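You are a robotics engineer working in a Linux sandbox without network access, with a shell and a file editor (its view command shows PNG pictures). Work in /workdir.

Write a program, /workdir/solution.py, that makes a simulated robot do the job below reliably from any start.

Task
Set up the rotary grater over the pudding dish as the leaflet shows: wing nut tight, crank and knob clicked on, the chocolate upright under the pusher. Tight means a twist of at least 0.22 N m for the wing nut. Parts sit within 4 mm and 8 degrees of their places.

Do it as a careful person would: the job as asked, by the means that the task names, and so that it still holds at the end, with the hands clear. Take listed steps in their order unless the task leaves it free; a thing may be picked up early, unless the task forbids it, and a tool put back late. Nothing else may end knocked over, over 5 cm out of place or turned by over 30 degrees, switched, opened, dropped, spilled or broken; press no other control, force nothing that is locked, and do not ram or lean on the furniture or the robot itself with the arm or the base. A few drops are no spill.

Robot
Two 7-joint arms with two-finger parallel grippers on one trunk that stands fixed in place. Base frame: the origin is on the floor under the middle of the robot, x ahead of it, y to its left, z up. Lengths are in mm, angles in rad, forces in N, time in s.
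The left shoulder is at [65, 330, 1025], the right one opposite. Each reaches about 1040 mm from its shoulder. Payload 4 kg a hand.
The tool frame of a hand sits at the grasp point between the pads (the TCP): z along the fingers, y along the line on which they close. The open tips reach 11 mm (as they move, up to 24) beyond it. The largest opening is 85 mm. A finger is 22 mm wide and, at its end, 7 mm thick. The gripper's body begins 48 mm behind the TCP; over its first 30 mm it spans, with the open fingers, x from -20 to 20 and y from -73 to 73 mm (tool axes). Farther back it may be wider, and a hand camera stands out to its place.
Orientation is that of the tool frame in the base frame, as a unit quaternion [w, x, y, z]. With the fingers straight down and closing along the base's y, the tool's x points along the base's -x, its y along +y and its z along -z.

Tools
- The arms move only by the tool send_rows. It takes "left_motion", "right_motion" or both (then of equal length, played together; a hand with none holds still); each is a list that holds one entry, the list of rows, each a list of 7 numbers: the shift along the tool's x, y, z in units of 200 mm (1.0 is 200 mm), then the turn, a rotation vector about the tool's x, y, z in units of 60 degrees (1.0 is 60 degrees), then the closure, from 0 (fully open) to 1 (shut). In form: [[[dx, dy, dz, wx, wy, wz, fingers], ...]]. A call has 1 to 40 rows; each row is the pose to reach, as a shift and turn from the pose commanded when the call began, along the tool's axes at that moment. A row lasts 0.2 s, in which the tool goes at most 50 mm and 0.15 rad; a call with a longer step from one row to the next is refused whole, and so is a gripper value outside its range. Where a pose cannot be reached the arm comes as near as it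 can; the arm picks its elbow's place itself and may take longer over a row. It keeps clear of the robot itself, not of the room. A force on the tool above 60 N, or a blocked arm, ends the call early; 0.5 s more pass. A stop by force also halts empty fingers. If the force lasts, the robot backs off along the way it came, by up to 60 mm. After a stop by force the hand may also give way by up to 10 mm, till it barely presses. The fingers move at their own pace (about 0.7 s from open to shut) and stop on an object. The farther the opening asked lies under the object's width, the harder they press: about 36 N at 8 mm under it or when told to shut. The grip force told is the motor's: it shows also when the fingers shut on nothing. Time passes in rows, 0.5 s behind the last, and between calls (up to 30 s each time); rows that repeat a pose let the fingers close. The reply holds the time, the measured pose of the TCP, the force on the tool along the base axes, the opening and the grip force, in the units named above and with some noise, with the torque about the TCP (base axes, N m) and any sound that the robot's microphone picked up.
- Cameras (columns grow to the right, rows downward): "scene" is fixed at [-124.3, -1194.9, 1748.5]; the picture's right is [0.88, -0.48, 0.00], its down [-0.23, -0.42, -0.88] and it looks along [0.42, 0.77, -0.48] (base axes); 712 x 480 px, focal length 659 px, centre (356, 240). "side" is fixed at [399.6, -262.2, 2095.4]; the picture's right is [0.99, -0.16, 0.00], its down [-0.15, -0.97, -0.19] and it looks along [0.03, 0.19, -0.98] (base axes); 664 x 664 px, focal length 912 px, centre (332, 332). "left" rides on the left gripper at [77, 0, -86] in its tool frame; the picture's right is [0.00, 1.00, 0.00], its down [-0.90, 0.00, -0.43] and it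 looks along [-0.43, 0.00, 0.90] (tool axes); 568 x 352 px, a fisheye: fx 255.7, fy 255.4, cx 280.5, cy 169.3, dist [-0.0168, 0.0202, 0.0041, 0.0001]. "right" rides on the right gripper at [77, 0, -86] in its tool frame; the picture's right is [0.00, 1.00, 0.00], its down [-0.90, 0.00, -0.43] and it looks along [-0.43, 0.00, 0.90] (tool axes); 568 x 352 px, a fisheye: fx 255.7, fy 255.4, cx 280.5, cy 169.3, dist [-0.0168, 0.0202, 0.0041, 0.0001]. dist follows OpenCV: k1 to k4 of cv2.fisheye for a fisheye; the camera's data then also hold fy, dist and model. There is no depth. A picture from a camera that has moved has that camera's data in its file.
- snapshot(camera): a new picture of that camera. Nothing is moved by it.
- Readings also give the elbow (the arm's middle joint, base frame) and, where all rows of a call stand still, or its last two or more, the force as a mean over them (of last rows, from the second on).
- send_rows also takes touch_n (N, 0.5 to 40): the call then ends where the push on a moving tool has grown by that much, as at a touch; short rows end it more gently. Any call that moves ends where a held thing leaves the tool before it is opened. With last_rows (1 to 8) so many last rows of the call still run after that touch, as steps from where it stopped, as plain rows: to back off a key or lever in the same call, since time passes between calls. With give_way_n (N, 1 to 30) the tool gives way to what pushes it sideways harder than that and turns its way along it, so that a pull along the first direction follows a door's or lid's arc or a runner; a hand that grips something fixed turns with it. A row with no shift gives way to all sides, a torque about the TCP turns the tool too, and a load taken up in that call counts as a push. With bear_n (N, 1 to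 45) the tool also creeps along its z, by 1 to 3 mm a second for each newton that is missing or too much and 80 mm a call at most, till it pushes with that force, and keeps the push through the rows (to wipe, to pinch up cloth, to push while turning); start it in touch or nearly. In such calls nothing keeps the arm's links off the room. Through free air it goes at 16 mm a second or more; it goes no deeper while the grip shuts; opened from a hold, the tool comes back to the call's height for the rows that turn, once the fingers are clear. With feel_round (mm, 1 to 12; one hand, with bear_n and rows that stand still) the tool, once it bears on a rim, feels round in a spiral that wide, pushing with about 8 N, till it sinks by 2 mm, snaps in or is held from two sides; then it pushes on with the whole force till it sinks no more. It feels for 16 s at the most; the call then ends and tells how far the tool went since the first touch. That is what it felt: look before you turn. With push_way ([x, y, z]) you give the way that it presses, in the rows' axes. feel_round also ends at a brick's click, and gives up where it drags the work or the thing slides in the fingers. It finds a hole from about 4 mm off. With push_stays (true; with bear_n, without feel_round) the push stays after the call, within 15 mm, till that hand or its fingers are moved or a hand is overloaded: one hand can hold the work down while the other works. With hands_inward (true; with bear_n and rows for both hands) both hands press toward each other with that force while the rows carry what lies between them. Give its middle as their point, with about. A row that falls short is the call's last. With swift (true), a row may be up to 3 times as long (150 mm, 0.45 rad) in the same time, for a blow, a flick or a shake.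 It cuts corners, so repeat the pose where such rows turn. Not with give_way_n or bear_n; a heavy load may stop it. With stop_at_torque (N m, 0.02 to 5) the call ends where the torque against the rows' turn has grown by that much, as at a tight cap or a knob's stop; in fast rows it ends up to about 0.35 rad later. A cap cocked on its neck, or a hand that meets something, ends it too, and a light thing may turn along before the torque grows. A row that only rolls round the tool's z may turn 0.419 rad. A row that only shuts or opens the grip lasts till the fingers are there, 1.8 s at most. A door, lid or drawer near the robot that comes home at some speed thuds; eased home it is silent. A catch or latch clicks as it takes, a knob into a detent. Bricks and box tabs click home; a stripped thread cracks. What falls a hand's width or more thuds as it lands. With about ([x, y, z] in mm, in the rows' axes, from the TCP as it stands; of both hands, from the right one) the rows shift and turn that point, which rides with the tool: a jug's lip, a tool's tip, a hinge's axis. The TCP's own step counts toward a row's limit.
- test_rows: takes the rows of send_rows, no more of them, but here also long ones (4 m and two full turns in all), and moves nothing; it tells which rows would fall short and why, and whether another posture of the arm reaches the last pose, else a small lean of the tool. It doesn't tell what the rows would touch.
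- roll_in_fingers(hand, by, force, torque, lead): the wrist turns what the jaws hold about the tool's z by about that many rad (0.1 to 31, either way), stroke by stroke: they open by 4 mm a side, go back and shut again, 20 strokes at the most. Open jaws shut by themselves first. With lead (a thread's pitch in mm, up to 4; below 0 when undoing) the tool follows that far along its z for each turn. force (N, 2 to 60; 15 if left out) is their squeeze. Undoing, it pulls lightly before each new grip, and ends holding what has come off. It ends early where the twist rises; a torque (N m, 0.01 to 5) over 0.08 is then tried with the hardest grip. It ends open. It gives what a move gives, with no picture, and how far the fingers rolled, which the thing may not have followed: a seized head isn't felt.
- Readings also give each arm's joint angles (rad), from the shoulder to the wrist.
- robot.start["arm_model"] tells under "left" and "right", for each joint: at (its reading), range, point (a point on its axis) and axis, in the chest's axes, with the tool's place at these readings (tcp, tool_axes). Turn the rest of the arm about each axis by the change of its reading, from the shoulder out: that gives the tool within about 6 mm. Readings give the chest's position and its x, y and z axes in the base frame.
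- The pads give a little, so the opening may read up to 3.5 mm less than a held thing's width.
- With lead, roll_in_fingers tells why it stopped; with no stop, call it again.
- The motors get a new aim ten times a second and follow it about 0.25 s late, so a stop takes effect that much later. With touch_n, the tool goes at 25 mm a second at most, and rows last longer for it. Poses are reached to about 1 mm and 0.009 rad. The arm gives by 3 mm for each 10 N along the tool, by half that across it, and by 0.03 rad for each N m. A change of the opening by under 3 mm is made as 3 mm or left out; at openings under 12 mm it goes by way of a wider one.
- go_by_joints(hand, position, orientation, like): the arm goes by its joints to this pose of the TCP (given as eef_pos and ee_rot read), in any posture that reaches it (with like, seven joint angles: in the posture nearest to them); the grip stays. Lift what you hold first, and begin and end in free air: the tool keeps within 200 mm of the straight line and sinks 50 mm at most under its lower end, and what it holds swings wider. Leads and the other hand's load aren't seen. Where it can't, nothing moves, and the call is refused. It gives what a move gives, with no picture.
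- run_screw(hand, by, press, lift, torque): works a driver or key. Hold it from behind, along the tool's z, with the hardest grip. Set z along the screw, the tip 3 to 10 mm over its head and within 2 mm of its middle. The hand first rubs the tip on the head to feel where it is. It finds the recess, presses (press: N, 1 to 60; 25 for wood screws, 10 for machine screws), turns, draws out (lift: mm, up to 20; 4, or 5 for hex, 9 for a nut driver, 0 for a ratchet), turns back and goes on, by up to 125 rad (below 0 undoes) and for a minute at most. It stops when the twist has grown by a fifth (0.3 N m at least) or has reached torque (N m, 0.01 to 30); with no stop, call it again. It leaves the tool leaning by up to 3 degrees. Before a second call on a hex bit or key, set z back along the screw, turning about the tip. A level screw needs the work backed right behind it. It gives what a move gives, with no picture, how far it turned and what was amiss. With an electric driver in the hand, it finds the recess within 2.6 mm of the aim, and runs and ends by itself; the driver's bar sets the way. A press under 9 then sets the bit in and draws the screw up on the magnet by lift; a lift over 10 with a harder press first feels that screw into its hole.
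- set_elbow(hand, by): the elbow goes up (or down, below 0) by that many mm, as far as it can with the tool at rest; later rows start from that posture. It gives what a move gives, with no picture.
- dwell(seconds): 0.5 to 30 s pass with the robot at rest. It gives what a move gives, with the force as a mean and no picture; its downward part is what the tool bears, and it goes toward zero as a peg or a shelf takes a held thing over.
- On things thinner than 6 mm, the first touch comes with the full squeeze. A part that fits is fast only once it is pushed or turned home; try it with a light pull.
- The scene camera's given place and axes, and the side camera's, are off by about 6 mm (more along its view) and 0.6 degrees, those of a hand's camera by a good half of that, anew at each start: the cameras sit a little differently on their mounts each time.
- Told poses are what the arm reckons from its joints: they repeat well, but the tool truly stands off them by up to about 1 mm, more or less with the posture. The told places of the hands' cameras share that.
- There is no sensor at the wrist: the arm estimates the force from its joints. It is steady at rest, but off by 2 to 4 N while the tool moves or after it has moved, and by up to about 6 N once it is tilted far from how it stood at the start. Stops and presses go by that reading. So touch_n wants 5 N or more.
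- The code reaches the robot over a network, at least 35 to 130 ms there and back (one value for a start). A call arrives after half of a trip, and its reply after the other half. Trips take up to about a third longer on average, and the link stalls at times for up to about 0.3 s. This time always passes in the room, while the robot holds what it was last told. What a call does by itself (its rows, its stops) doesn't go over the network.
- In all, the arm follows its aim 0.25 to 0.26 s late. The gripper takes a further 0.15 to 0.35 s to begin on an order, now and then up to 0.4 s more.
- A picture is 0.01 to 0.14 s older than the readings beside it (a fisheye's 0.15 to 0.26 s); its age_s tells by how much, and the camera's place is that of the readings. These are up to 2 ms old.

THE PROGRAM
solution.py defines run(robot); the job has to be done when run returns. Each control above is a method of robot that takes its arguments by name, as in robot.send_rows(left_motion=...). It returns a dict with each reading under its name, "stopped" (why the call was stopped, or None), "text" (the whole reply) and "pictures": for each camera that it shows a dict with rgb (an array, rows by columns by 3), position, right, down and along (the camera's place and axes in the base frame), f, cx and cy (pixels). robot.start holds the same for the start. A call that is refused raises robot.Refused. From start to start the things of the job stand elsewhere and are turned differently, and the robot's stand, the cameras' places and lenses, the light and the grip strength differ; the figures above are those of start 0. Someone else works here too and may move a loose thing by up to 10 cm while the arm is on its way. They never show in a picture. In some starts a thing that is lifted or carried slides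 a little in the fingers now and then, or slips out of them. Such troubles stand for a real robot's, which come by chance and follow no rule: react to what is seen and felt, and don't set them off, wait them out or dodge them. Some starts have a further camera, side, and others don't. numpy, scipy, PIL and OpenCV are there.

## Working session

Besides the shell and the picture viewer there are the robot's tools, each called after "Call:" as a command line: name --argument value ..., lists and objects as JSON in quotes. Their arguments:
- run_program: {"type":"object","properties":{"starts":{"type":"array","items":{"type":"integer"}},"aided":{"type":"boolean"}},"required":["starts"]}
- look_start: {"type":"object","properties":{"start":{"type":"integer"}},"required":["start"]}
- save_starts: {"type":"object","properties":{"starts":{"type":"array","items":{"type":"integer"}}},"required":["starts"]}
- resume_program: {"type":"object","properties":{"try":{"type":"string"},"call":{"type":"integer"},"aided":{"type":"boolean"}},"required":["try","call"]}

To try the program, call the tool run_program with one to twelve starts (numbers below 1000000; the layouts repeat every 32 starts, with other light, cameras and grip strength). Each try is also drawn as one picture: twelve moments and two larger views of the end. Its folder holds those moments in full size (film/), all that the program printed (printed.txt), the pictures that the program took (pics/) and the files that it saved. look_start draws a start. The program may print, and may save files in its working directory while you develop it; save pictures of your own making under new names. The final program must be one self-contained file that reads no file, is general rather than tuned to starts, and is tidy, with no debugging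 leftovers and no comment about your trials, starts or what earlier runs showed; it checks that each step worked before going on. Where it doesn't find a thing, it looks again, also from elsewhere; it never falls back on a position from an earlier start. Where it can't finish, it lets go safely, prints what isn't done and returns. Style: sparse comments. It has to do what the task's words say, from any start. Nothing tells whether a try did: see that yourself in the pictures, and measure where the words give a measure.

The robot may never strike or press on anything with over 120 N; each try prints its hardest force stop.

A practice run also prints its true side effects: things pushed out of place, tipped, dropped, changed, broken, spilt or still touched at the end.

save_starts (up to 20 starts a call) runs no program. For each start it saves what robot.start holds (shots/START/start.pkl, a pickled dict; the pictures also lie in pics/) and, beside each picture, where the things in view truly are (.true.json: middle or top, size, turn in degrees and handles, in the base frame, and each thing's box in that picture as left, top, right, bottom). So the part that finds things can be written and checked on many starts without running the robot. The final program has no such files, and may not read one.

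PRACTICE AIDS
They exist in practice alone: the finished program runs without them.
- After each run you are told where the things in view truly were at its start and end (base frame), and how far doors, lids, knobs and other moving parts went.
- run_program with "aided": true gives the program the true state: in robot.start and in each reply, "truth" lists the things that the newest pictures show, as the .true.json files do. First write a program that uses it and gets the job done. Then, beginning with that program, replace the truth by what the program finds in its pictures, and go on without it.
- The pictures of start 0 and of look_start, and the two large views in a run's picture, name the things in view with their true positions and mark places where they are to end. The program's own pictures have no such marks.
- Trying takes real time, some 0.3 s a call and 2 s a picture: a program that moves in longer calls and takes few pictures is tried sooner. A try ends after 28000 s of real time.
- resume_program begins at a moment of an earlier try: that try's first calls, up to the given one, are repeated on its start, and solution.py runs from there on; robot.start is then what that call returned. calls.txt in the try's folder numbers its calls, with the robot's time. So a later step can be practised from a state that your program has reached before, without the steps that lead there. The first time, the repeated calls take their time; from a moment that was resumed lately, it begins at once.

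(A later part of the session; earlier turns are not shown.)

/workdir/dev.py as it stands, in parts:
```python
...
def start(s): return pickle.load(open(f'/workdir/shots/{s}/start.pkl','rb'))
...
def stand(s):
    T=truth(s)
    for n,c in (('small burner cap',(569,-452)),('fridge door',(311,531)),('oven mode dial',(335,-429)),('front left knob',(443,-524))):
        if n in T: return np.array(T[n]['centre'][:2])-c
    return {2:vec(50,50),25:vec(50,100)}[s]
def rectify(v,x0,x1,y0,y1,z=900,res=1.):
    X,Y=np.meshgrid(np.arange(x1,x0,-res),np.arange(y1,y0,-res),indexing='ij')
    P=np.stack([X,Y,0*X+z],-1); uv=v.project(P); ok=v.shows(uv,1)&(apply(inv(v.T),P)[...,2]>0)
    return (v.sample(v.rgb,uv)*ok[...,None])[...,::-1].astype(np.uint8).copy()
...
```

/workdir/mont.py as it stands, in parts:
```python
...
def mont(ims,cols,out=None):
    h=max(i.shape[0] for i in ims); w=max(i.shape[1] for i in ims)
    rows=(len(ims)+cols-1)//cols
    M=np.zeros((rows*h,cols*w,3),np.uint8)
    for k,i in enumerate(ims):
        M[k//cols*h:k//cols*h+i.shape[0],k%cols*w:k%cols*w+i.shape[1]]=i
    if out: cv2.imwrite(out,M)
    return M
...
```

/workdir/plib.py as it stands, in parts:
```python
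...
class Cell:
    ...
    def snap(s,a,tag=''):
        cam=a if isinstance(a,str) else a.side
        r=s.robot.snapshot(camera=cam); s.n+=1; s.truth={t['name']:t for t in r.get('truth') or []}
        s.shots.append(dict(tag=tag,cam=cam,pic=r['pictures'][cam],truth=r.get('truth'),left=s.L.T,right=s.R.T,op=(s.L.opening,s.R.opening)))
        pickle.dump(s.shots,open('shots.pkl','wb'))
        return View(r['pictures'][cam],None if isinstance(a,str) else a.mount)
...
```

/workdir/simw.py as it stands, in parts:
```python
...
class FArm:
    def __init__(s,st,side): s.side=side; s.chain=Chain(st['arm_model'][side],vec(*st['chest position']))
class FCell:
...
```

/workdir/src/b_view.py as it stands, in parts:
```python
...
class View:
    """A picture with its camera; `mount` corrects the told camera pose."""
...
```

```bash
cd /workdir && cat dev.py py mkp.sh; cat p15.py; cat v/t8.py
```

```text
import glob,pickle,json,sys
for f in sorted(glob.glob('/workdir/src/[a-z]_*.py')): exec(compile(open(f).read(),f,'exec'))
from mont import mont
np.set_printoptions(precision=2,suppress=True,linewidth=160)
def step6(d): return pose(d[:3],rot(np.asarray(d[3:])/57.3))
def overlay(v,items,c=None,w=120,out=360,gam=0.7,screens=()):
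    if c is None: c=v.project(apply(items[0][1],(items[0][0].tris.reshape(-1,3).min(0)+items[0][0].tris.reshape(-1,3).max(0))/2))
    sc=out/w
    M=np.array([[sc,0,out/2-sc*c[0]],[0,sc,out/2-sc*c[1]]])
    im=cv2.warpAffine(np.ascontiguousarray(v.pic['rgb'][...,::-1]),M,(out,out),flags=cv2.INTER_CUBIC)
    im=(255*(im/255.)**gam).astype(np.uint8)
    for m,T in items:
        idx,s,n,o=v.edge_points(m,T,screens,step=max(1,5/sc))
        P=m.edges[idx,0]+s*(m.edges[idx,1]-m.edges[idx,0])
        for q,oo in zip(v.project(apply(T,P))*sc+M[:,2],o):
            cv2.circle(im,(int(q[0]*16),int(q[1]*16)),10,(0,255,0) if oo else (255,255,0),-1,cv2.LINE_AA,4)
    return im
def shapefit(views,build,p0,fixed=(),iters=(6,4,3,2,2,1.5,1.5),mount=None,prior=3.,quiet=False,screens=()):
    """build(p)->(mesh,T); p dict; keys m0..m5 = mount of all views"""
    p=dict(p0); keys=[k for k in p if k not in fixed]
    def setm(p):
        if 'm0' in p:
            for v in views: v.mount=step6([p[f'm{i}'] for i in range(6)])
    for reach in iters:
        setm(p); m,T=build(p); obs=[]
        for v in views:
            idx,s,n,o=v.edge_points(m,T,screens)
            if len(idx)==0: continue
            P=m.edges[idx,0]+s*(m.edges[idx,1]-m.edges[idx,0]); uv=v.project(apply(T,P))
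            d,st=v.find_edges(uv,n,reach); obs.append((v,idx,s,n,uv+d[:,None]*n,st/(st+5)))
        def res(p):
            setm(p); m,T=build(p)
            return np.concatenate([((v.project(apply(T,m.edges[idx,0]+s*(m.edges[idx,1]-m.edges[idx,0])))-q)*n).sum(1) for v,idx,s,n,q,w in obs])
        w0=np.concatenate([o[-1] for o in obs]); r=res(p)
        J=np.stack([(res({**p,k:p[k]+0.01})-r)/0.01 for k in keys],1); dx=np.zeros(len(keys))
        off=np.array([p[k]-p0[k] for k in keys])
        for _ in range(6):
            e=r+J@dx; w=w0/(1+(e/(0.25*reach))**2)**2
            H=J.T@(J*w[:,None])+np.eye(len(keys))*10/prior**2
            dx=-np.linalg.solve(H,J.T@(w*r)+off*10/prior**2)
        for k,d in zip(keys,dx): p[k]+=d
    setm(p)
    if not quiet: print('n',len(r),'med',np.median(abs(e)).round(2),{k:round(float(v),2) for k,v in p.items()})
    return p
def load(run,pref=''):
    return [(s,View(s['pic'])) for s in pickle.load(open(glob.glob(f'/workdir/runs/{run:03d}_*/shots.pkl')[0],'rb')) if s['tag'].startswith(pref)]
def start(s): return pickle.load(open(f'/workdir/shots/{s}/start.pkl','rb'))
def truth(s):
    T={}
    for f in glob.glob(f'/workdir/shots/{s}/pics/*.true.json'):
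        for t in json.load(open(f))['things']: T[t['name']]=t
    return T
def stand(s):
    T=truth(s)
    for n,c in (('small burner cap',(569,-452)),('fridge door',(311,531)),('oven mode dial',(335,-429)),('front left knob',(443,-524))):
        if n in T: return np.array(T[n]['centre'][:2])-c
    return {2:vec(50,50),25:vec(50,100)}[s]
def rectify(v,x0,x1,y0,y1,z=900,res=1.):
    X,Y=np.meshgrid(np.arange(x1,x0,-res),np.arange(y1,y0,-res),indexing='ij')
    P=np.stack([X,Y,0*X+z],-1); uv=v.project(P); ok=v.shows(uv,1)&(apply(inv(v.T),P)[...,2]>0)
    return (v.sample(v.rgb,uv)*ok[...,None])[...,::-1].astype(np.uint8).copy()
def wire(v,lines,sc=1.5):
    im=cv2.resize(np.ascontiguousarray(v.pic['rgb'][...,::-1]),None,fx=sc,fy=sc,interpolation=cv2.INTER_CUBIC); im=(255*(im/255.)**0.75).astype(np.uint8)
    for a,b in lines:
        P=np.linspace(a,b,40); ok=apply(inv(v.T),P)[:,2]>10
        if ok.sum()>1: cv2.polylines(im,[((v.project(P[ok])+0.5)*sc).astype(np.int32)],False,(0,255,0),1)
    return im
def boxlines(lo,hi):
    import itertools
    C=[np.array(c,float) for c in itertools.product(*zip(lo,hi))]
    return [(a,b) for i,a in enumerate(C) for b in C[i+1:] if (a!=b).sum()==1]
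#!/bin/sh
PYTHONPATH=/workdir:$PYTHONPATH exec python "$@"
#!/bin/sh
cat src/[a-h]_*.py plib.py $1 > solution.py
def run(robot):
    c=Cell(robot); R,L=c.R,c.L; L.closure=1-L.opening/85
    S=seats(c.at['base']); H=S['housing']; way=H[:3,0]
    for n in ('housing','washer','nut','drum','crank','knob'): c.at[n]=S[n]; c.loose.discard(n)
    c.at['pusher']=pose((432,111,900))@turn(EZ,145)
    R.slide(way*3); R.holds,R.held='knob',inv(R.T)@S['knob']; R.open_to(36); R.slide(way*30); R.slide(EZ*50); c.snap(R,'knob_left'); c.tr('knob','crank','drum'); R.holds=None
    for n,ds in (('hopper',(14,11,8,5,2,0,-2,-4,-6,-8)),('chocolate',(20,16,12,8,4,0)),('pusher',(18,14,10,6,3,0,-2,-4,-6))):
        p=Planner(c,n,c.at).best(goals(n,S[n])); c.take(p); a=p.arm; c.tr(n if n!='chocolate' else 'chunk')
        goal=p.goal.pose@inv(a.held); f0=a.force[2]
        for d in ds:
            a.move(moved(goal,EZ*d),step=4,rest=3); c.say(a,f'in {(a.T[2,3]-goal[2,3]):.1f}')
            if a.force[2]-f0>6: break
        c.drop(a); c.tr('chunk'); c.at[n]=S[n]; c.loose.discard(n)
    c.park(a); c.travel(R,aim(H[:3,3]+80*EZ,30,35,260)); c.snap(R,'end'); c.tr('chunk','pusher','hopper')
from dev import *
ims=[cv2.resize(v.pic['rgb'][...,::-1],None,fx=0.75,fy=0.75,interpolation=cv2.INTER_AREA) for s,v in load(int(sys.argv[1]))]
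print([s['tag'] for s,v in load(int(sys.argv[1]))])
sel=[ims[int(i)] for i in sys.argv[2:]] or ims[:12]
mont(sel,3,'v/a.png')
```

```bash
cd /workdir && cat runs/028*/printed.txt | cut -c1-220 | head -80; ./py v/t8.py 28 | tail -2; cat mont.py; ls runs
```

```text
    truth grater drum [515.0, -63.0, 1007.0] -83.0 90 {}
    truth grater crank [514.0, -110.0, 983.0] -99.0 90 {}
    truth crank knob [514.0, -123.0, 956.0] 138.0 90 {}
hopper r c2 w47 lean 0/0
18 grip t 868.8 right [ 488.1 -253.9  941.7] z [-0. -0. -1.] F [-0.6  0.8  0.3] M [ 0.06 -0.1   0.01] op 47.2 36.1
27 hover t 877.9 right [ 514.4  -62.1 1102.8] z [-0.01 -0.   -1.  ] F [-0.8  2.7  1.5] M [-0.39 -0.17  0.02] op 47.2 35.9
    truth grater hopper [515.0, -62.0, 1082.0] -90.0 0 {}
28 in 13.7 t 879.8 right [ 514.7  -62.  1091.4] z [ 0.  0. -1.] F [-0.5  1.8  2.6] M [-0.29 -0.01  0.04] op 47.2 35.9
29 in 11.3 t 881.1 right [ 514.8  -62.5 1089. ] z [-0.   -0.01 -1.  ] F [-1.9  1.6  1.4] M [-0.24 -0.24  0.1 ] op 47.2 35.6
30 in 7.2 t 882.5 right [ 514.6  -62.  1084.9] z [-0.01 -0.   -1.  ] F [-1.4  3.4  3.9] M [-0.25 -0.05  0.1 ] op 47.2 36.0
31 in 5.7 t 883.9 right [ 514.   -62.2 1083.4] z [-0.  0. -1.] F [-2.4  2.   3.9] M [-0.32 -0.2   0.07] op 47.2 35.9
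32 in 1.9 t 885.3 right [ 514.5  -62.  1079.6] z [-0.01 -0.01 -1.  ] F [-4.2  2.6  3.1] M [-0.22 -0.1   0.08] op 47.2 35.5
33 in 0.9 t 886.7 right [ 514.6  -62.2 1078.6] z [-0.01 -0.   -1.  ] F [-4.6  1.8  3.8] M [-0.14 -0.02  0.07] op 47.2 35.5
34 in 1.0 t 888.1 right [ 514.3  -62.3 1078.7] z [ 0.  0. -1.] F [-4.9  1.1  9.8] M [-0.11  0.22 -0.02] op 47.2 35.4
    truth grater hopper [515.0, -62.0, 1057.0] -90.0 0 {}
    truth grater hopper [515.0, -62.0, 1057.0] -90.0 0 {}
    truth chocolate chunk [403.0, -68.0, 915.0] -31.0 0 {}
chocolate r c21 w22 lean 10/10
50 grip t 908.1 right [401.9 -68.1 945.6] z [ 0.14 -0.09 -0.99] F [0.7 0.8 1.3] M [-0.05  0.06 -0.09] op 22.8 35.5
59 hover t 917.8 right [ 514.8  -62.  1133.5] z [ 0.17 -0.01 -0.99] F [1.3 0.2 2.8] M [0.17 0.34 0.02] op 22.4 35.8
    truth chocolate chunk [515.0, -62.0, 1103.0] 0.0 1 {}
60 in 20.3 t 919.7 right [ 513.8  -62.5 1123.9] z [ 0.17  0.   -0.99] F [-0.1  0.1  1.7] M [0.12 0.02 0.1 ] op 22.4 35.6
61 in 16.3 t 921.3 right [ 513.6  -62.4 1119.9] z [ 0.17  0.   -0.99] F [-2.2  0.3  3.1] M [ 0.07 -0.14  0.02] op 22.4 35.8
62 in 11.7 t 922.9 right [ 513.8  -62.3 1115.3] z [ 0.17  0.   -0.99] F [-1.6  1.   3.9] M [-0.07 -0.08  0.01] op 22.4 35.5
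63 in 7.6 t 924.3 right [ 514.4  -61.7 1111.2] z [ 0.16 -0.01 -0.99] F [0.1 3.2 2.5] M [-0.36  0.12 -0.04] op 22.4 36.0
64 in 4.7 t 925.6 right [ 513.8  -62.4 1108.3] z [ 0.17 -0.   -0.99] F [-1.   3.6  2.4] M [-0.3  -0.11 -0.04] op 22.4 35.8
65 in -0.7 t 927.2 right [ 513.7  -62.5 1102.9] z [ 0.17 -0.   -0.99] F [-1.1  0.2  2.8] M [0.15 0.03 0.  ] op 22.4 36.0
    truth chocolate chunk [512.0, -62.0, 1045.0] 0.0 2 {}
pusher r c5 w31 lean 10/10
80 grip t 945.1 right [431.1 110.9 948.4] z [ 0.1   0.14 -0.98] F [-1.4  2.7  2.6] M [-0.29 -0.13 -0.03] op 32.0 35.7
90 hover t 956.4 right [ 514.2  -61.3 1138.8] z [ 0.18 -0.   -0.98] F [-0.4  0.9  1.7] M [-0.04 -0.13 -0.12] op 32.0 35.8
    truth grater pusher [515.0, -61.0, 1112.0] 90.0 5 {}
91 in 17.8 t 958.3 right [ 514.1  -61.2 1126.9] z [ 0.18 -0.   -0.98] F [-0.6  2.7  1.2] M [-0.31 -0.06 -0.06] op 32.0 35.4
92 in 14.1 t 959.7 right [ 513.2  -61.5 1123.2] z [ 0.17  0.   -0.99] F [0.  1.5 2.6] M [-0.25 -0.04  0.06] op 32.0 35.6
93 in 10.3 t 961.3 right [ 514.8  -61.1 1119.4] z [ 0.18 -0.   -0.98] F [-1.8  1.2  1.4] M [-0.13 -0.09 -0.01] op 32.0 36.1
94 in 5.8 t 962.9 right [ 513.1  -61.6 1114.9] z [ 0.18 -0.   -0.98] F [-0.5 -0.4  2.3] M [0.15 0.01 0.06] op 32.0 35.9
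95 in 5.2 t 964.3 right [ 513.8  -61.5 1114.3] z [ 0.17  0.   -0.99] F [-1.8 -0.9  7.3] M [0.05 0.34 0.01] op 32.0 36.0
96 in 4.9 t 965.9 right [ 513.   -61.1 1114. ] z [ 0.18  0.   -0.98] F [-2.6  1.3 12.7] M [-0.16  0.09 -0.07] op 32.0 36.0
    truth grater pusher [514.0, -61.0, 1088.0] 91.0 4 {}
    truth grater pusher [514.0, -61.0, 1088.0] 91.0 4 {}
    truth chocolate chunk [513.0, -62.0, 1045.0] 0.0 4 {}
Traceback (most recent call last):
  File "solution.py", line 1034, in run
    c.park(a); c.travel(R,aim(H[:3,3]+80*EZ,30,35,260)); c.snap(R,'end'); c.tr('chunk','pusher','hopper')
               ~~~~~~~~^^^^^^^^^^^^^^^^^^^^^^^^^^^^^^^^
  File "solution.py", line 990, in travel
    if not len(st[0][0]): raise Trouble('goal not free')
                          ^^^^^^^^^^^^^^^^^^^^^^^^^^^^^^
<run_path>.Trouble: goal not free
['knob_left', 'hopper_pre', 'hopper_lift', 'hopper_hover', 'hopper_open', 'hopper_left', 'chocolate_pre', 'chocolate_lift', 'chocolate_hover', 'chocolate_open', 'chocolate_left', 'pusher_pre', 'pusher_lift', 'pusher_hover', 'pusher_open', 'pusher_left']
import sys,cv2,numpy as np
def mont(ims,cols,out=None):
    h=max(i.shape[0] for i in ims); w=max(i.shape[1] for i in ims)
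    rows=(len(ims)+cols-1)//cols
    M=np.zeros((rows*h,cols*w,3),np.uint8)
    for k,i in enumerate(ims):
        M[k//cols*h:k//cols*h+i.shape[0],k%cols*w:k%cols*w+i.shape[1]]=i
    if out: cv2.imwrite(out,M)
    return M
if __name__=='__main__':
    out=sys.argv[1]; cols=int(sys.argv[2]); sc=float(sys.argv[3])
    mont([cv2.resize(cv2.imread(f),None,fx=sc,fy=sc,interpolation=cv2.INTER_CUBIC if sc>1 else cv2.INTER_AREA) for f in sys.argv[4:]],cols,out)
003_start0
004_start0
005_start0
006_start0
007_start6
008_start0
009_start0
010_start0
011_start0
012_start0
013_start0
014_start0
015_start0
016_start0
017_start0
018_start0
019_start0
020_start0
021_start0
022_start0
023_start23
024_start0
025_start0
026_start0
027_start0
028_start0
```

View /workdir/start0/pics/000_scene.png

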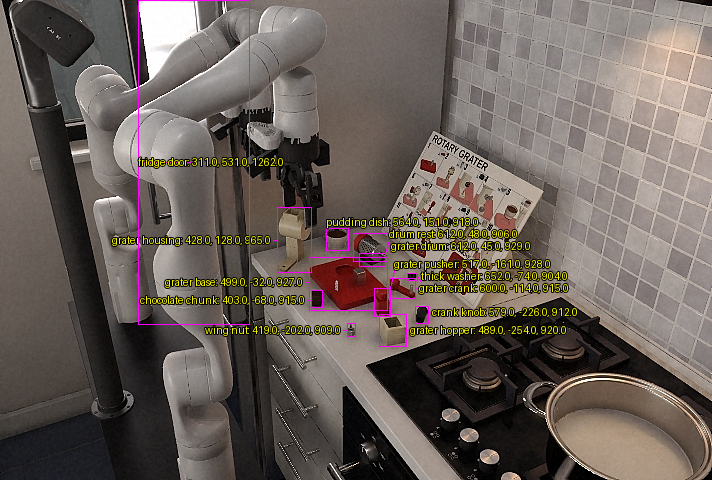

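View /workdir/start0/pics/000_side.png

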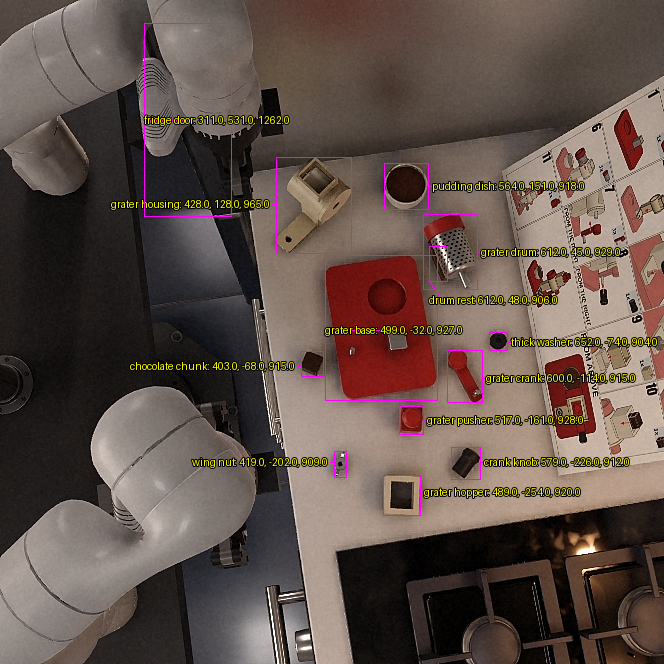

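```bash
cd /workdir && cat > v/s1.py <<'E'
from dev import *
ims=[]
for k in range(32):
    st=start(k); cams=st['pictures']; 
    v=View(cams['side'] if 'side' in cams else cams['scene']); o=stand(k)
    im=rectify(v,330+o[0],730+o[0],-330+o[1],230+o[1],res=1.6)
    im=(255*(im/255.)**0.7).astype(np.uint8)
    cv2.putText(im,f'{k} {"side" if "side" in cams else "scene"}',(3,14),0,0.5,(0,255,0),1); ims.append(im)
    print(k,list(cams),[c['rgb'].shape[:2] for c in cams.values()],np.round(cams['scene']['position']), np.round(cams['side']['position']) if 'side' in cams else None)
mont(ims[:16],4,'v/a.png'); mont(ims[16:],4,'v/b.png')
E
./py v/s1.py
```

```text
0 ['scene', 'right', 'left', 'side'] [(480, 712), (352, 568), (352, 568), (664, 664)] [ -124. -1195.  1748.] [ 400. -262. 2095.]
1 ['scene', 'right', 'left', 'side'] [(480, 712), (352, 568), (352, 568), (664, 664)] [  -69. -1488.  1479.] [ 542. -220. 2077.]
2 ['scene', 'right', 'left', 'side'] [(480, 712), (352, 568), (352, 568), (664, 664)] [-284.  283. 1557.] [ 409.  -86. 2068.]
3 ['scene', 'right', 'left', 'side'] [(480, 712), (352, 568), (352, 568), (664, 664)] [   38. -1266.  1652.] [ 555. -589. 2103.]
4 ['scene', 'right', 'left', 'side'] [(480, 712), (352, 568), (352, 568), (664, 664)] [ -189. -1190.  1576.] [ 562. -241. 2102.]
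5 ['scene', 'right', 'left', 'side'] [(480, 712), (352, 568), (352, 568), (664, 664)] [   50. -1299.  1587.] [ 248.  -16. 2079.]
6 ['scene', 'right', 'left', 'side'] [(480, 712), (352, 568), (352, 568), (664, 664)] [ -86. -934. 1898.] [ 314.   -1. 2216.]
7 ['scene', 'right', 'left', 'side'] [(480, 712), (352, 568), (352, 568), (664, 664)] [  329. -1229.  1787.] [ 168.  -68. 2038.]
8 ['scene', 'right', 'left', 'side'] [(480, 712), (352, 568), (352, 568), (664, 664)] [ -162. -1321.  1560.] [ 553. -444. 2115.]
9 ['scene', 'right', 'left', 'side'] [(480, 712), (352, 568), (352, 568), (664, 664)] [  -14. -1398.  1614.] [ 624. -276. 2088.]
10 ['scene', 'right', 'left', 'side'] [(480, 712), (352, 568), (352, 568), (664, 664)] [-320.  301. 1542.] [ 552. -158. 2083.]
11 ['scene', 'right', 'left', 'side'] [(480, 712), (352, 568), (352, 568), (664, 664)] [ -188. -1161.  1689.] [ 490. -535. 2121.]
12 ['scene', 'right', 'left', 'side'] [(480, 712), (352, 568), (352, 568), (664, 664)] [   -2. -1267.  1599.] [ 213.   92. 2037.]
13 ['scene', 'right', 'left', 'side'] [(480, 712), (352, 568), (352, 568), (664, 664)] [ -145. -1197.  1762.] [ 192.  243. 2194.]
14 ['scene', 'right', 'left', 'side'] [(480, 712), (352, 568), (352, 568), (664, 664)] [  -86. -1260.  1635.] [ 523. -168. 2084.]
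15 ['scene', 'right', 'left', 'side'] [(480, 712), (352, 568), (352, 568), (664, 664)] [ -208. -1130.  1704.] [ 656.  -41. 2039.]
16 ['scene', 'right', 'left', 'side'] [(480, 712), (352, 568), (352, 568), (664, 664)] [  -95. -1171.  1745.] [ 676.  -14. 2025.]
17 ['scene', 'right', 'left', 'side'] [(480, 712), (352, 568), (352, 568), (664, 664)] [ -277. -1220.  1558.] [  74. -156. 2036.]
18 ['scene', 'right', 'left', 'side'] [(480, 712), (352, 568), (352, 568), (664, 664)] [   56. -1486.  1587.] [ 235. -406. 2288.]
19 ['scene', 'right', 'left', 'side'] [(480, 712), (352, 568), (352, 568), (664, 664)] [ -157. -1126.  1745.] [ 489.  -11. 2044.]
20 ['scene', 'right', 'left', 'side'] [(480, 712), (352, 568), (352, 568), (664, 664)] [ -208. -1551.  1668.] [ 554.  -52. 2083.]
21 ['scene', 'right', 'left', 'side'] [(480, 712), (352, 568), (352, 568), (664, 664)] [ -188. -1300.  1536.] [ 602.  -75. 2050.]
22 ['scene', 'right', 'left', 'side'] [(480, 712), (352, 568), (352, 568), (664, 664)] [   57. -1211.  1785.] [ 506. -130. 2075.]
23 ['scene', 'right', 'left', 'side'] [(480, 712), (352, 568), (352, 568), (664, 664)] [ -152. -1271.  1610.] [ 164. -173. 2065.]
24 ['scene', 'right', 'left', 'side'] [(480, 712), (352, 568), (352, 568), (664, 664)] [  708. -1145.  1845.] [  105. -1086.  1845.]
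25 ['scene', 'right', 'left', 'side'] [(480, 712), (352, 568), (352, 568), (664, 664)] [ -206. -1079.  1673.] [ 391.   77. 2028.]
26 ['scene', 'right', 'left', 'side'] [(480, 712), (352, 568), (352, 568), (664, 664)] [  814. -1200.  1746.] [  16. -101. 2017.]
27 ['scene', 'right', 'left', 'side'] [(480, 712), (352, 568), (352, 568), (664, 664)] [-320.  329. 1494.] [ 529.  -16. 2057.]
28 ['scene', 'right', 'left', 'side'] [(480, 712), (352, 568), (352, 568), (664, 664)] [  719. -1161.  1883.] [ 160.  125. 2198.]
29 ['scene', 'right', 'left', 'side'] [(480, 712), (352, 568), (352, 568), (664, 664)] [ -178. -1308.  1688.] [ 486. -629. 2190.]
30 ['scene', 'right', 'left', 'side'] [(480, 712), (352, 568), (352, 568), (664, 664)] [   33. -1132.  1762.] [ 452.  -93. 2105.]
31 ['scene', 'right', 'left', 'side'] [(480, 712), (352, 568), (352, 568), (664, 664)] [ -190. -1067.  1725.] [ 251.  -86. 2069.]
```

View /workdir/v/a.png

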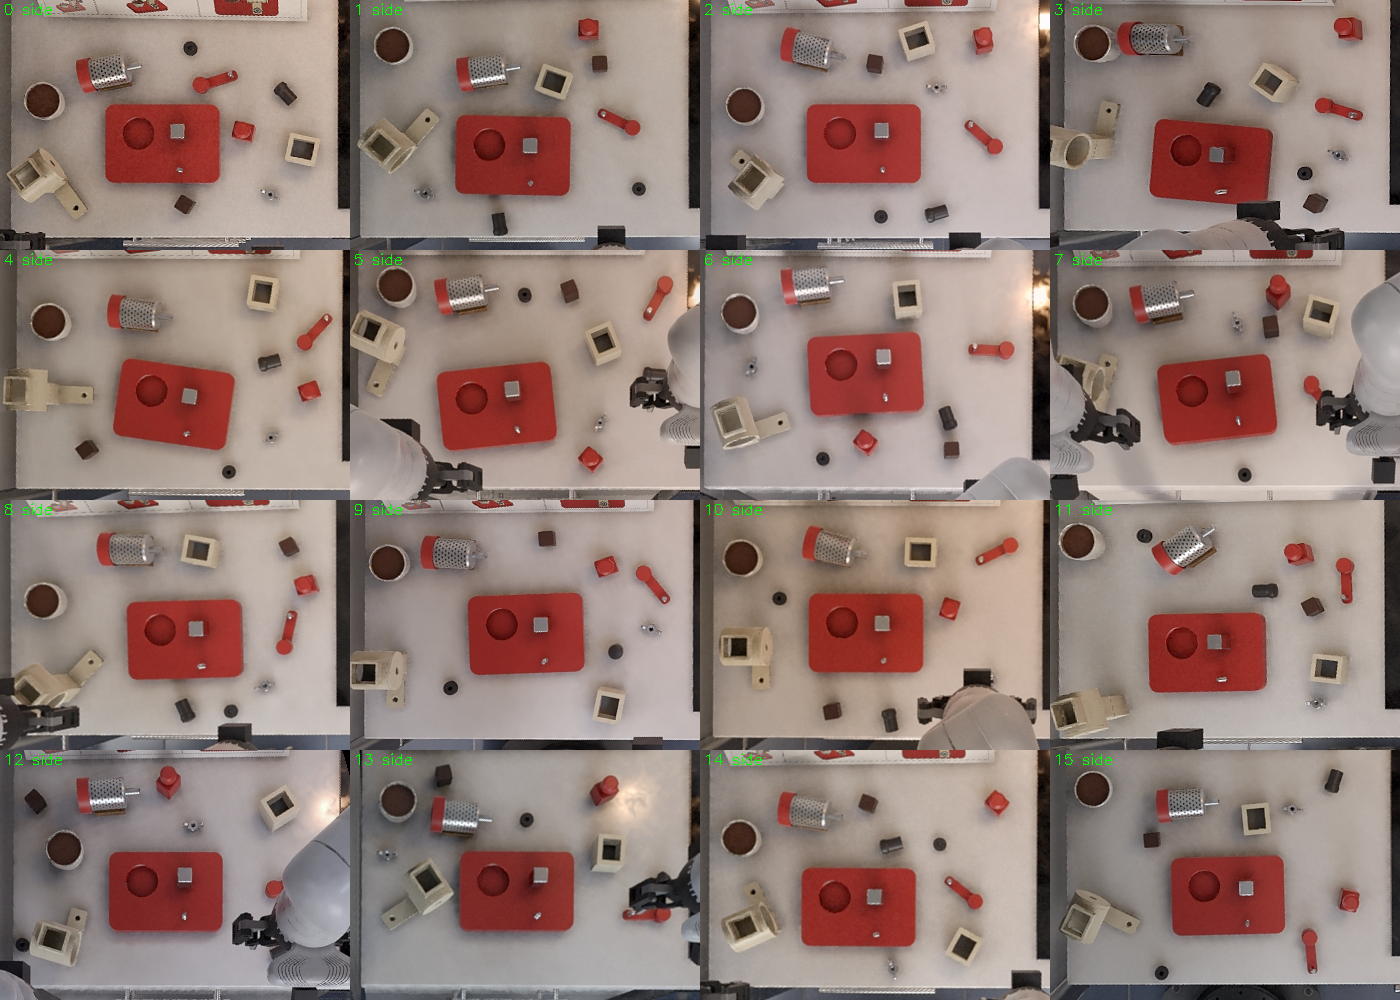

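View /workdir/v/b.png

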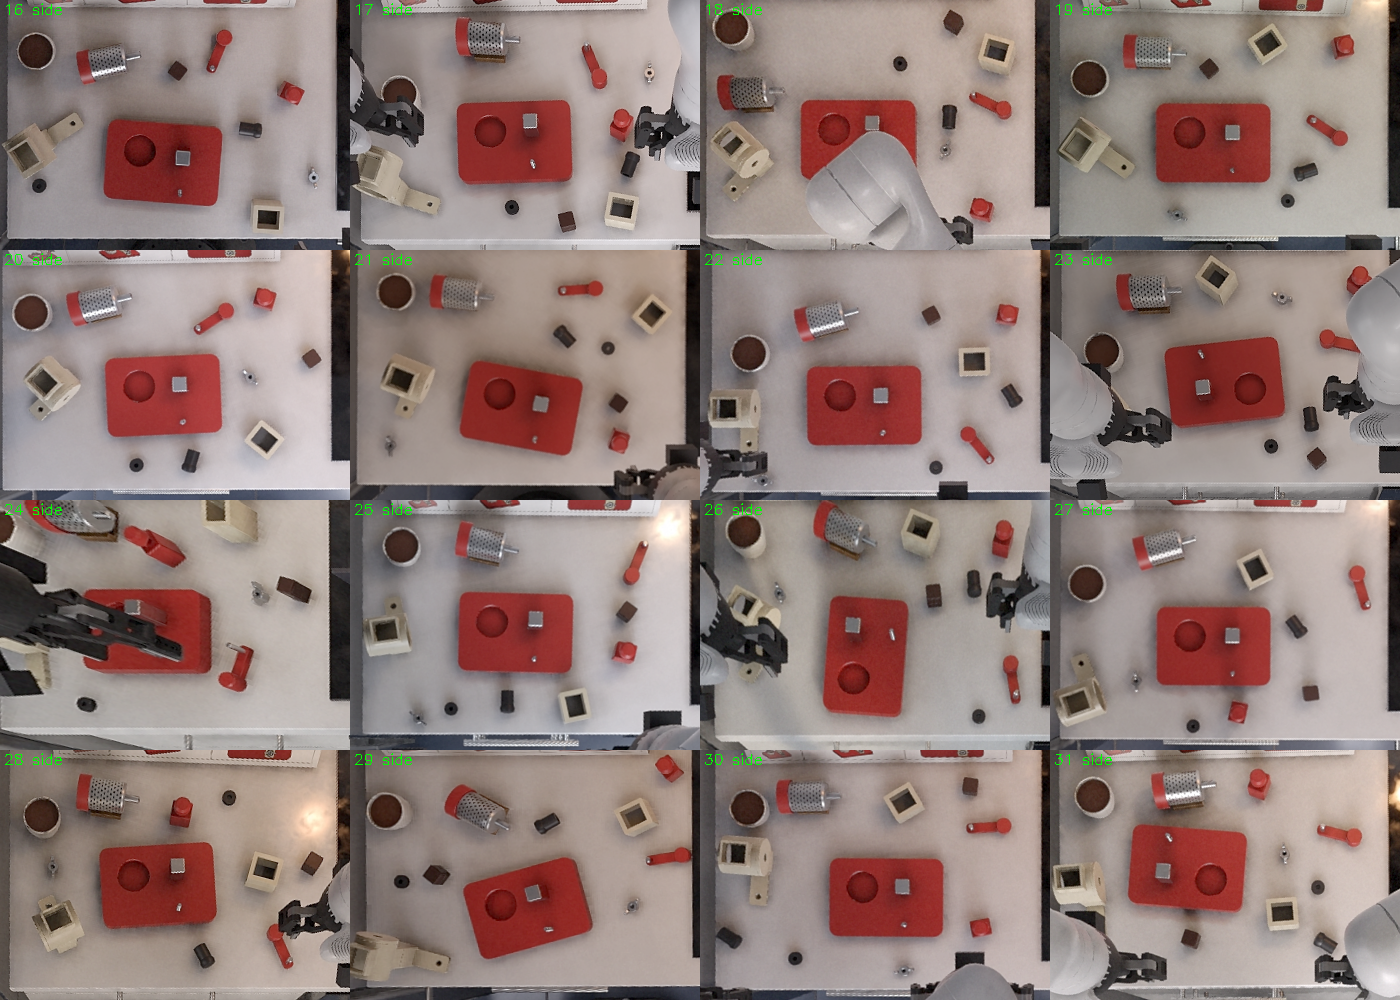

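```bash
cd /workdir && cat > v/s1.py <<'E'
from dev import *
ims=[]
for k in (0,2,6,10,13,18,24,26,27,28,29,31):
    st=start(k); cams=st['pictures']; 
    im=mont([cv2.resize(cams[c]['rgb'][...,::-1],None,fx=s,fy=s,interpolation=cv2.INTER_AREA) for c,s in (('scene',0.4),('right',0.5),('left',0.5))],3)
    cv2.putText(im,f'{k}',(3,14),0,0.5,(0,255,0),1); ims.append(im)
mont(ims,2,'v/a.png')
E
./py v/s1.py
```

```text
(no output)
```

View /workdir/v/a.png

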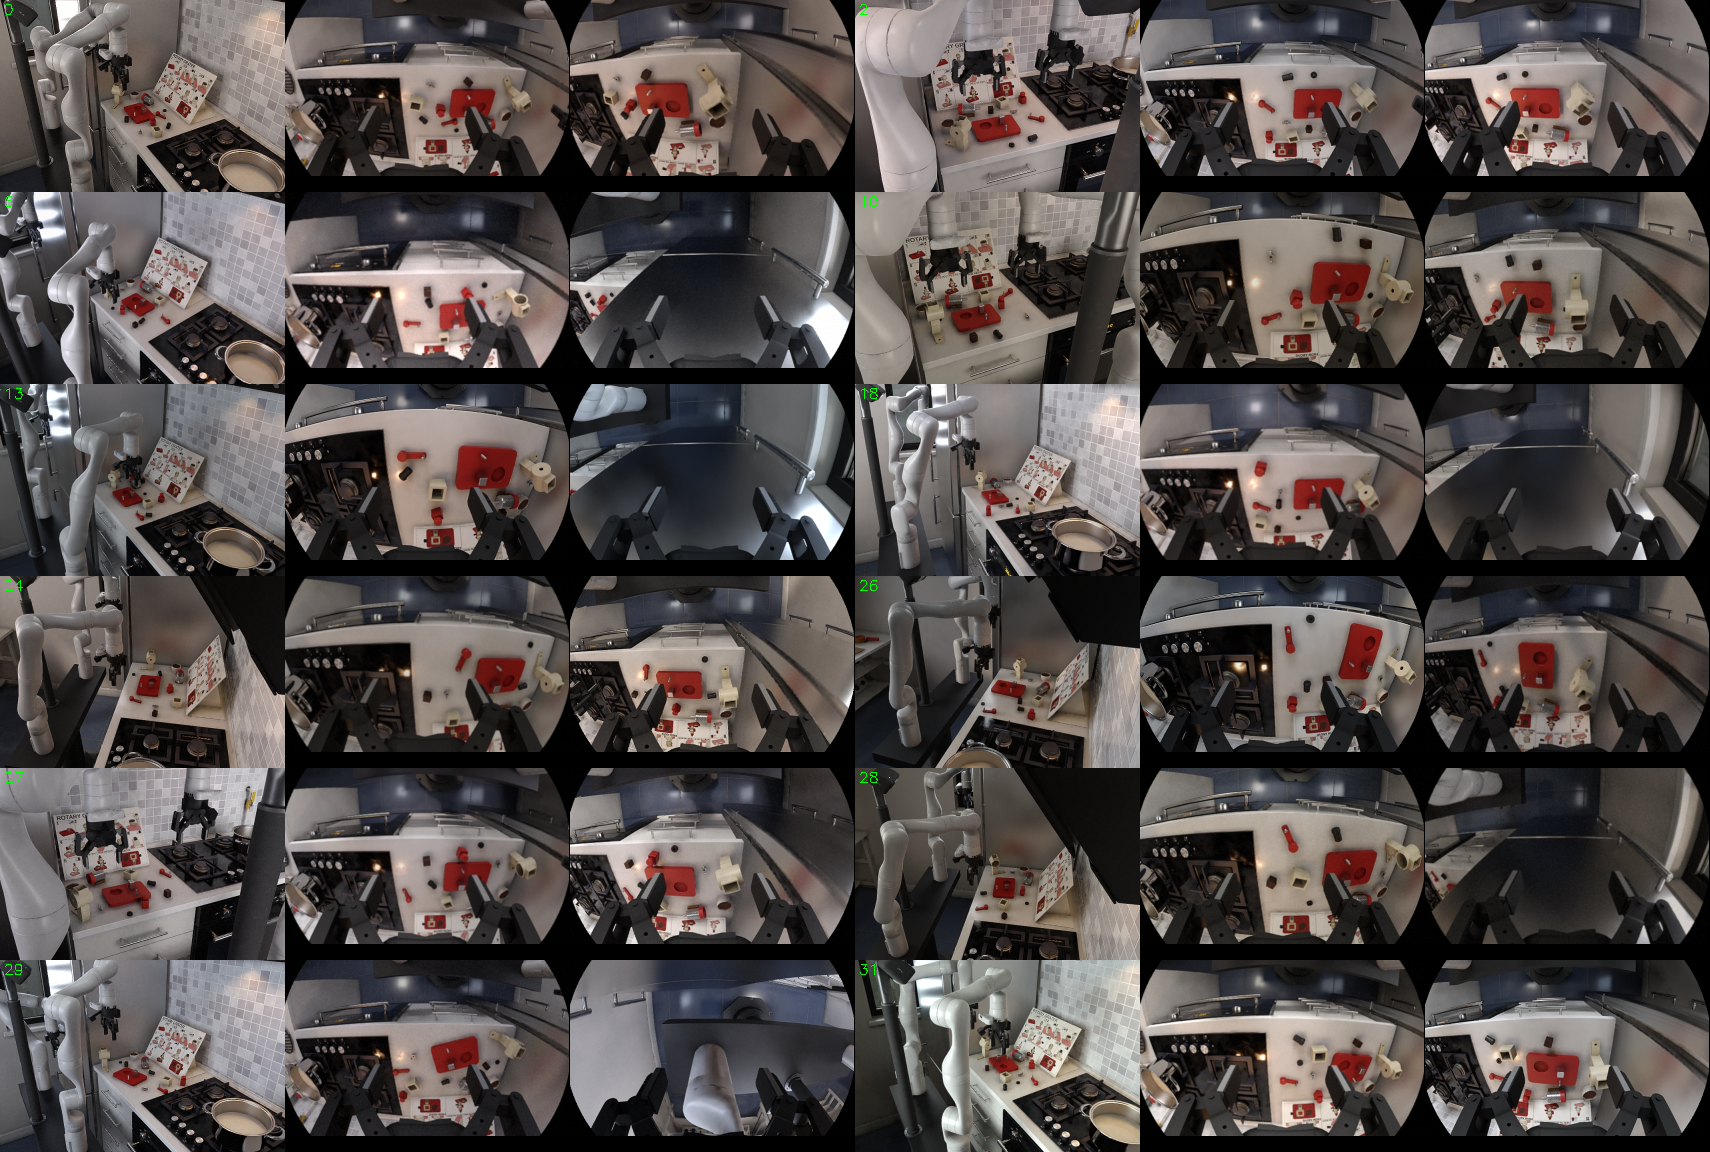

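```bash
cd /workdir && for i in 2 3 4 5 6 7 8 9; do echo "#### p$i"; cat p$i.py; done | cut -c1-260; ls runs/028*/ runs/028*/pics | head -40
```

```text
#### p2
def run(robot):
    c=Cell(robot); R,L=c.R,c.L
    B=P0['base']; H=B@POST
    R.slide(EZ*2); R.open_to(85); R.slide(EZ*80)
    for yaw,down,z in ((90,85,120),(90,50,100),(135,50,100),(45,50,100),(0,85,120),(0,50,100),(0,25,80),(-45,45,100),(90,20,80),(45,25,80)):
        T=aimu(apply(H,(0,0,z)),yaw,down,190 if down>60 else 200)
        try: c.travel(R,T); R.move(T,rest=2); c.snap(R,f'h{yaw}_{down}')
        except Exception as e: print(yaw,down,repr(e))
    W=P0['washer']
    G=grasp(apply(W,(0,0,4)),35,30,21.6,0); G=grasp(apply(W,(0,0,1.3)),35,30,21.6,-2,-7.5)
    c.travel(R,moved(G,EZ*70),[G]); R.open_to(40); c.snap(R,'wpre'); R.move(moved(G,EZ*15)); R.move(G,step=5); c.say(R,'at'); c.snap(R,'wat'); R.open_to(0); c.say(R,'grip'); c.snap(R,'wgrip')
    held=inv(R.T)@W
    R.slide(EZ*70,step=15); c.say(R,'lift'); c.snap(R,'wlift'); c.tr('washer')
    goal=B@STUD@shift(z=6)@turn(EZ,89.8-35)@inv(held)
    c.travel(R,moved(goal,EZ*70),[goal]); c.snap(R,'whover')
    R.move(moved(goal,EZ*22),step=10); R.move(moved(goal,EZ*22),rest=2); v=c.snap(R,'whover2'); c.say(R,'hover2'); c.tr('washer')
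#### p3
def run(robot):
    c=Cell(robot); R,L=c.R,c.L
    B=P0['base']; c.at.update(housing=B@POST,washer=B@STUD@shift(z=6.6))
    R.slide(-R.T[:3,2]*60)
    N=P0['nut']
    G=grasp(apply(N,(0,0,1.5)),-115.7+180,30,16,-2,-7.5)
    c.travel(R,moved(G,EZ*70),[G]); R.open_to(35); c.snap(R,'npre'); R.move(moved(G,EZ*15)); R.move(G,step=5); c.say(R,'at'); c.snap(R,'nat'); R.open_to(0); c.say(R,'grip'); c.snap(R,'ngrip')
    held=inv(R.T)@N; R.holds,R.held='nut',held
    R.slide(EZ*70,step=15); c.say(R,'lift'); c.snap(R,'nlift'); c.tr('nut')
    goal=B@STUD@shift(z=24.6)@turn(EZ,89.8+180+35)@inv(held)
    c.travel(R,moved(goal,EZ*60),[goal]); c.snap(R,'nhover')
    R.move(moved(goal,EZ*4),step=10); R.move(moved(goal,EZ*4),rest=2); v=c.snap(R,'nhover2'); c.say(R,'hover2'); c.tr('nut')
    for k in range(9):
        R.slide(-EZ*1.5,step=3); c.say(R,f'down{k}')
        if R.force[2]>6: break
    c.snap(R,'ndown'); c.tr('nut','base')
#### p4
def run(robot):
    c=Cell(robot); R,L=c.R,c.L
    B=P0['base']; c.at.update(housing=B@POST,washer=B@STUD@shift(z=6.6))
    axis=vec(456.4,-62.2,940)
    def swing(deg,dz=0,**kw):
        T0=R.T; n=int(abs(deg)/7)+1
        return R.follow([moved(pose(axis)@turn(EZ,deg*k/n)@pose(-axis)@T0,EZ*dz*k/n) for k in range(1,n+1)],**kw)
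    def head(): return heading(R.T[:3,2])
    swing(-45-head(),stop_at_torque=0.8); c.say(R,'first'); c.snap(R,'s'); c.tr('nut','base')
    for k in range(26):
        R.open_to(48); swing(90); R.open_to(0); op=R.opening; m0=R.moment
        r=swing(-45-head(),dz=-0.25,stop_at_torque=0.8); c.say(R,f'stroke{k} {op} {m0} {head():.0f}'); c.snap(R,'s'); c.tr('nut','base')
        if r['stopped'] or abs(c.truth['grater base']['yaw']+90)>1: break
#### p5
def run(robot):
    c=Cell(robot); R,L=c.R,c.L
    axis=vec(456.4,-62.2,940)
    def swing(deg,dz=0,**kw):
        T0=R.T; n=int(abs(deg)/5)+1
        return R.follow([moved(pose(axis)@turn(EZ,deg*k/n)@pose(-axis)@T0,EZ*dz*k/n) for k in range(1,n+1)],**kw)
    def head(): return heading(R.T[:3,2])
    def st(tag):
        c.snap(R,'s'); b,n=c.truth['grater base'],c.truth['wing nut']
        print(tag,f'h {head():.1f}','nut',n['yaw'],n['centre'][2],'base',b['yaw'],b['centre'][:2],'F',R.force,'M',R.moment,'op',R.opening)
        return n['yaw'],b['yaw']
    psi,b=st('start')
    for k in range(6):
        R.open_to(46)
        opts=[wrap(psi-f,180) for f in (0,80,70,60,50,40)]; h0=max(h for h in opts if h<56)
        R.move(grasp((*axis[:2],934.5),head(),40,16,-2,-7.5)); swing(h0-head()); R.move(grasp((*axis[:2],934.5),h0,40,16,-2,-7.5)); st('set'); R.open_to(0); st('grip')
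        while head()>-48:
            swing(-10); psi,b=st('  ')
            if abs(b+90)>3: 
                R.open_to(46); st('open'); return
#### p6
def run(robot):
    c=Cell(robot); R,L=c.R,c.L
    B=P0['base']; H=B@POST; c.at.update(housing=H,washer=B@STUD@shift(z=6.6),nut=B@STUD@shift(z=14.6)@turn(EZ,240))
    R.move(pose(vec(456.4,-62.2,940))@turn(EZ,25)@pose(-vec(456.4,-62.2,940))@R.T); R.open_to(46); R.slide(-R.T[:3,2]*80)
    c.travel(R,grasp((380,-330,1100),90,20,85,11))
    D=P0['drum']
    G=grasp(apply(D,(0,0,6)),-79,5,52.6,9)
    c.travel(L,moved(G,EZ*70),[G]); L.open_to(72); c.snap(L,'dpre'); L.move(G,step=8); c.say(L,'at'); c.snap(L,'dat'); L.open_to(0); c.say(L,'grip'); c.snap(L,'dgrip')
    held=inv(L.T)@D; L.holds,L.held='drum',held
    L.slide(EZ*90,step=15); c.say(L,'lift'); c.snap(L,'dlift'); c.tr('drum')
    seat=H@AXLE@shift(z=-46.5)
    k=min(range(360),key=lambda k:gap(seat@turn(EZ,k),D)[1]); seat=seat@turn(EZ,k)
    goal=seat@inv(held); way=seat[:3,2]
    c.travel(L,moved(goal,-way*88),[goal]); c.snap(L,'dhover'); c.tr('drum','housing'); print('want',apply(seat,(0,0,48-88)))
    L.move(moved(goal,-way*60)); L.move(moved(goal,-way*60),rest=2); c.snap(L,'dhover2'); c.tr('drum'); print('want',apply(seat,(0,0,48-60)))
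    for k in range(18):
        L.slide(way*4,step=4); c.say(L,f'in{k} {(L.T[:3,3]-goal[:3,3])@way:.1f}')
        if -L.force@way>8: break
    c.snap(L,'din'); c.tr('drum','base','housing'); c.snap(R,'din')
#### p7
def run(robot):
    c=Cell(robot); R,L=c.R,c.L
    B=P0['base']; H=B@POST; c.at.update(housing=H,washer=B@STUD@shift(z=6.6),nut=B@STUD@shift(z=14.6)@turn(EZ,240),drum=H@AXLE@shift(z=-46.5))
    way=H[:3,0]
    L.slide(-way*1.5); L.open_to(72); L.slide(EZ*90); c.snap(L,'after'); c.tr('drum')
    c.travel(L,grasp((150,300,1150),-90,0,85,11))
    K=P0['crank']
    G=grasp(apply(K,(0,0,1.5)),-72,20,25,-2,-5)@turn(EZ,180)
    c.travel(R,moved(G,EZ*90),[G]); R.open_to(45); c.snap(R,'cpre'); R.move(moved(G,EZ*15)); R.move(G,step=5); c.say(R,'at'); c.snap(R,'cat'); R.open_to(0); c.say(R,'grip'); c.snap(R,'cgrip')
    held=inv(R.T)@K; R.holds,R.held='crank',held
    R.slide(EZ*150,step=15); c.say(R,'lift'); c.snap(R,'clift'); c.tr('crank')
    seat=H@AXLE@shift(z=34)
    goal=seat@inv(held)
    c.travel(R,moved(goal,way*60+EZ*100),[goal]); c.tr('crank')
    c.snap('scene','socket')
    R.move(moved(goal,way*40)); c.snap(R,'chover'); c.tr('crank','drum'); print('want',apply(seat,(23.5,0,55)))
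    R.move(moved(goal,way*20)); R.move(moved(goal,way*20),rest=2); c.snap(R,'chover2'); c.tr('crank','drum'); print('want',apply(seat,(23.5,0,35)))
    for k in range(7):
        R.slide(-way*2.5,step=4); c.say(R,f'in{k} {(R.T[:3,3]-goal[:3,3])@way:.1f}'); c.snap(R,'cin'); c.tr('crank','drum')
        if R.force@way>8: break
#### p8
def run(robot):
    c=Cell(robot); R,L=c.R,c.L
    c.travel(L,grasp((150,300,1150),-90,0,85,11))
    rng=np.random.default_rng(1); log=[]
    for it in range(40):
        while True:
            T=grasp((rng.uniform(400,700),rng.uniform(-250,150),rng.uniform(1080,1200)),rng.uniform(-180,180),rng.uniform(-30,80),85,11)
            Q=R.chain.inverse(T,np.arange(-120,121,10)); sp=c.space(R)
            if not len(Q): continue
            Q=Q[(R.chain.slack(Q)>0.15)&(sp.clearance(Q)>25)]
            if len(Q): break
        q=Q[np.abs(Q-R.q).sum(1).argmin()] if it%2 else Q[rng.integers(len(Q))]
        path=sp.route(R.q,q)
        if path is None: print('no route'); continue
        for p0,p1 in zip(path,path[1:]):
            n=int(np.abs((p1-p0)[:6]).max()/0.8)+1
            for k in range(1,n+1):
                g=p0+(p1-p0)*k/n; a=R.q; t0=c.reply['clock']
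                try:
                    R.hop(g); log.append((a,g,R.q,c.reply['clock']-t0))
                    if np.abs(R.q-g).max()>0.08: print('OFF',a,g,R.q)
                except robot.Refused as e:
                    print('REF',a,g,e); log.append((a,g,None,0))
                    Tg=R.chain.forward(g)[2][0]
                    print('    test',robot.test_rows(right_motion=R.rows([Tg]))['text'][:300])
                    for s in (0.33,0.66,1):
                        try: R.hop(a+s*(g-a)); print('    ok',s,R.q)
                        except robot.Refused as e: print('    ref',s)
        pickle.dump(log,open('hops.pkl','wb'))
#### p9
def run(robot):
    c=Cell(robot); R,L=c.R,c.L
    a=vec(-2.33,-0.82,-2.48,0.86,-0.12,1.58,1.56); b=vec(-0.99,0.97,-1.38,1.59,-0.29,1.04,1.57)
    print(R.q,L.q,L.T[:3,3],L.read('elbow'),R.read('elbow'))
    for s in (0.667,0.6,0.5,0.667,0.8,1):
        g=a+s*(b-a)
        try: R.hop(g); print('ok',s,g,R.q)
        except robot.Refused as e: print('ref',s,e)
runs/028_start0/:
calls.txt
film
film.png
pics
printed.txt
shots.pkl
solution.py

runs/028_start0/pics:
688_right.json
688_right.png
698_right.json
698_right.png
703_right.json
703_right.png
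711_right.json
711_right.png
720_right.json
720_right.png
723_right.json
723_right.png
731_right.json
731_right.png
736_right.json
736_right.png
744_right.json
744_right.png
752_right.json
752_right.png
755_right.json
755_right.png
762_right.json
762_right.png
767_right.json
767_right.png
775_right.json
775_right.png
784_right.json
784_right.png
```

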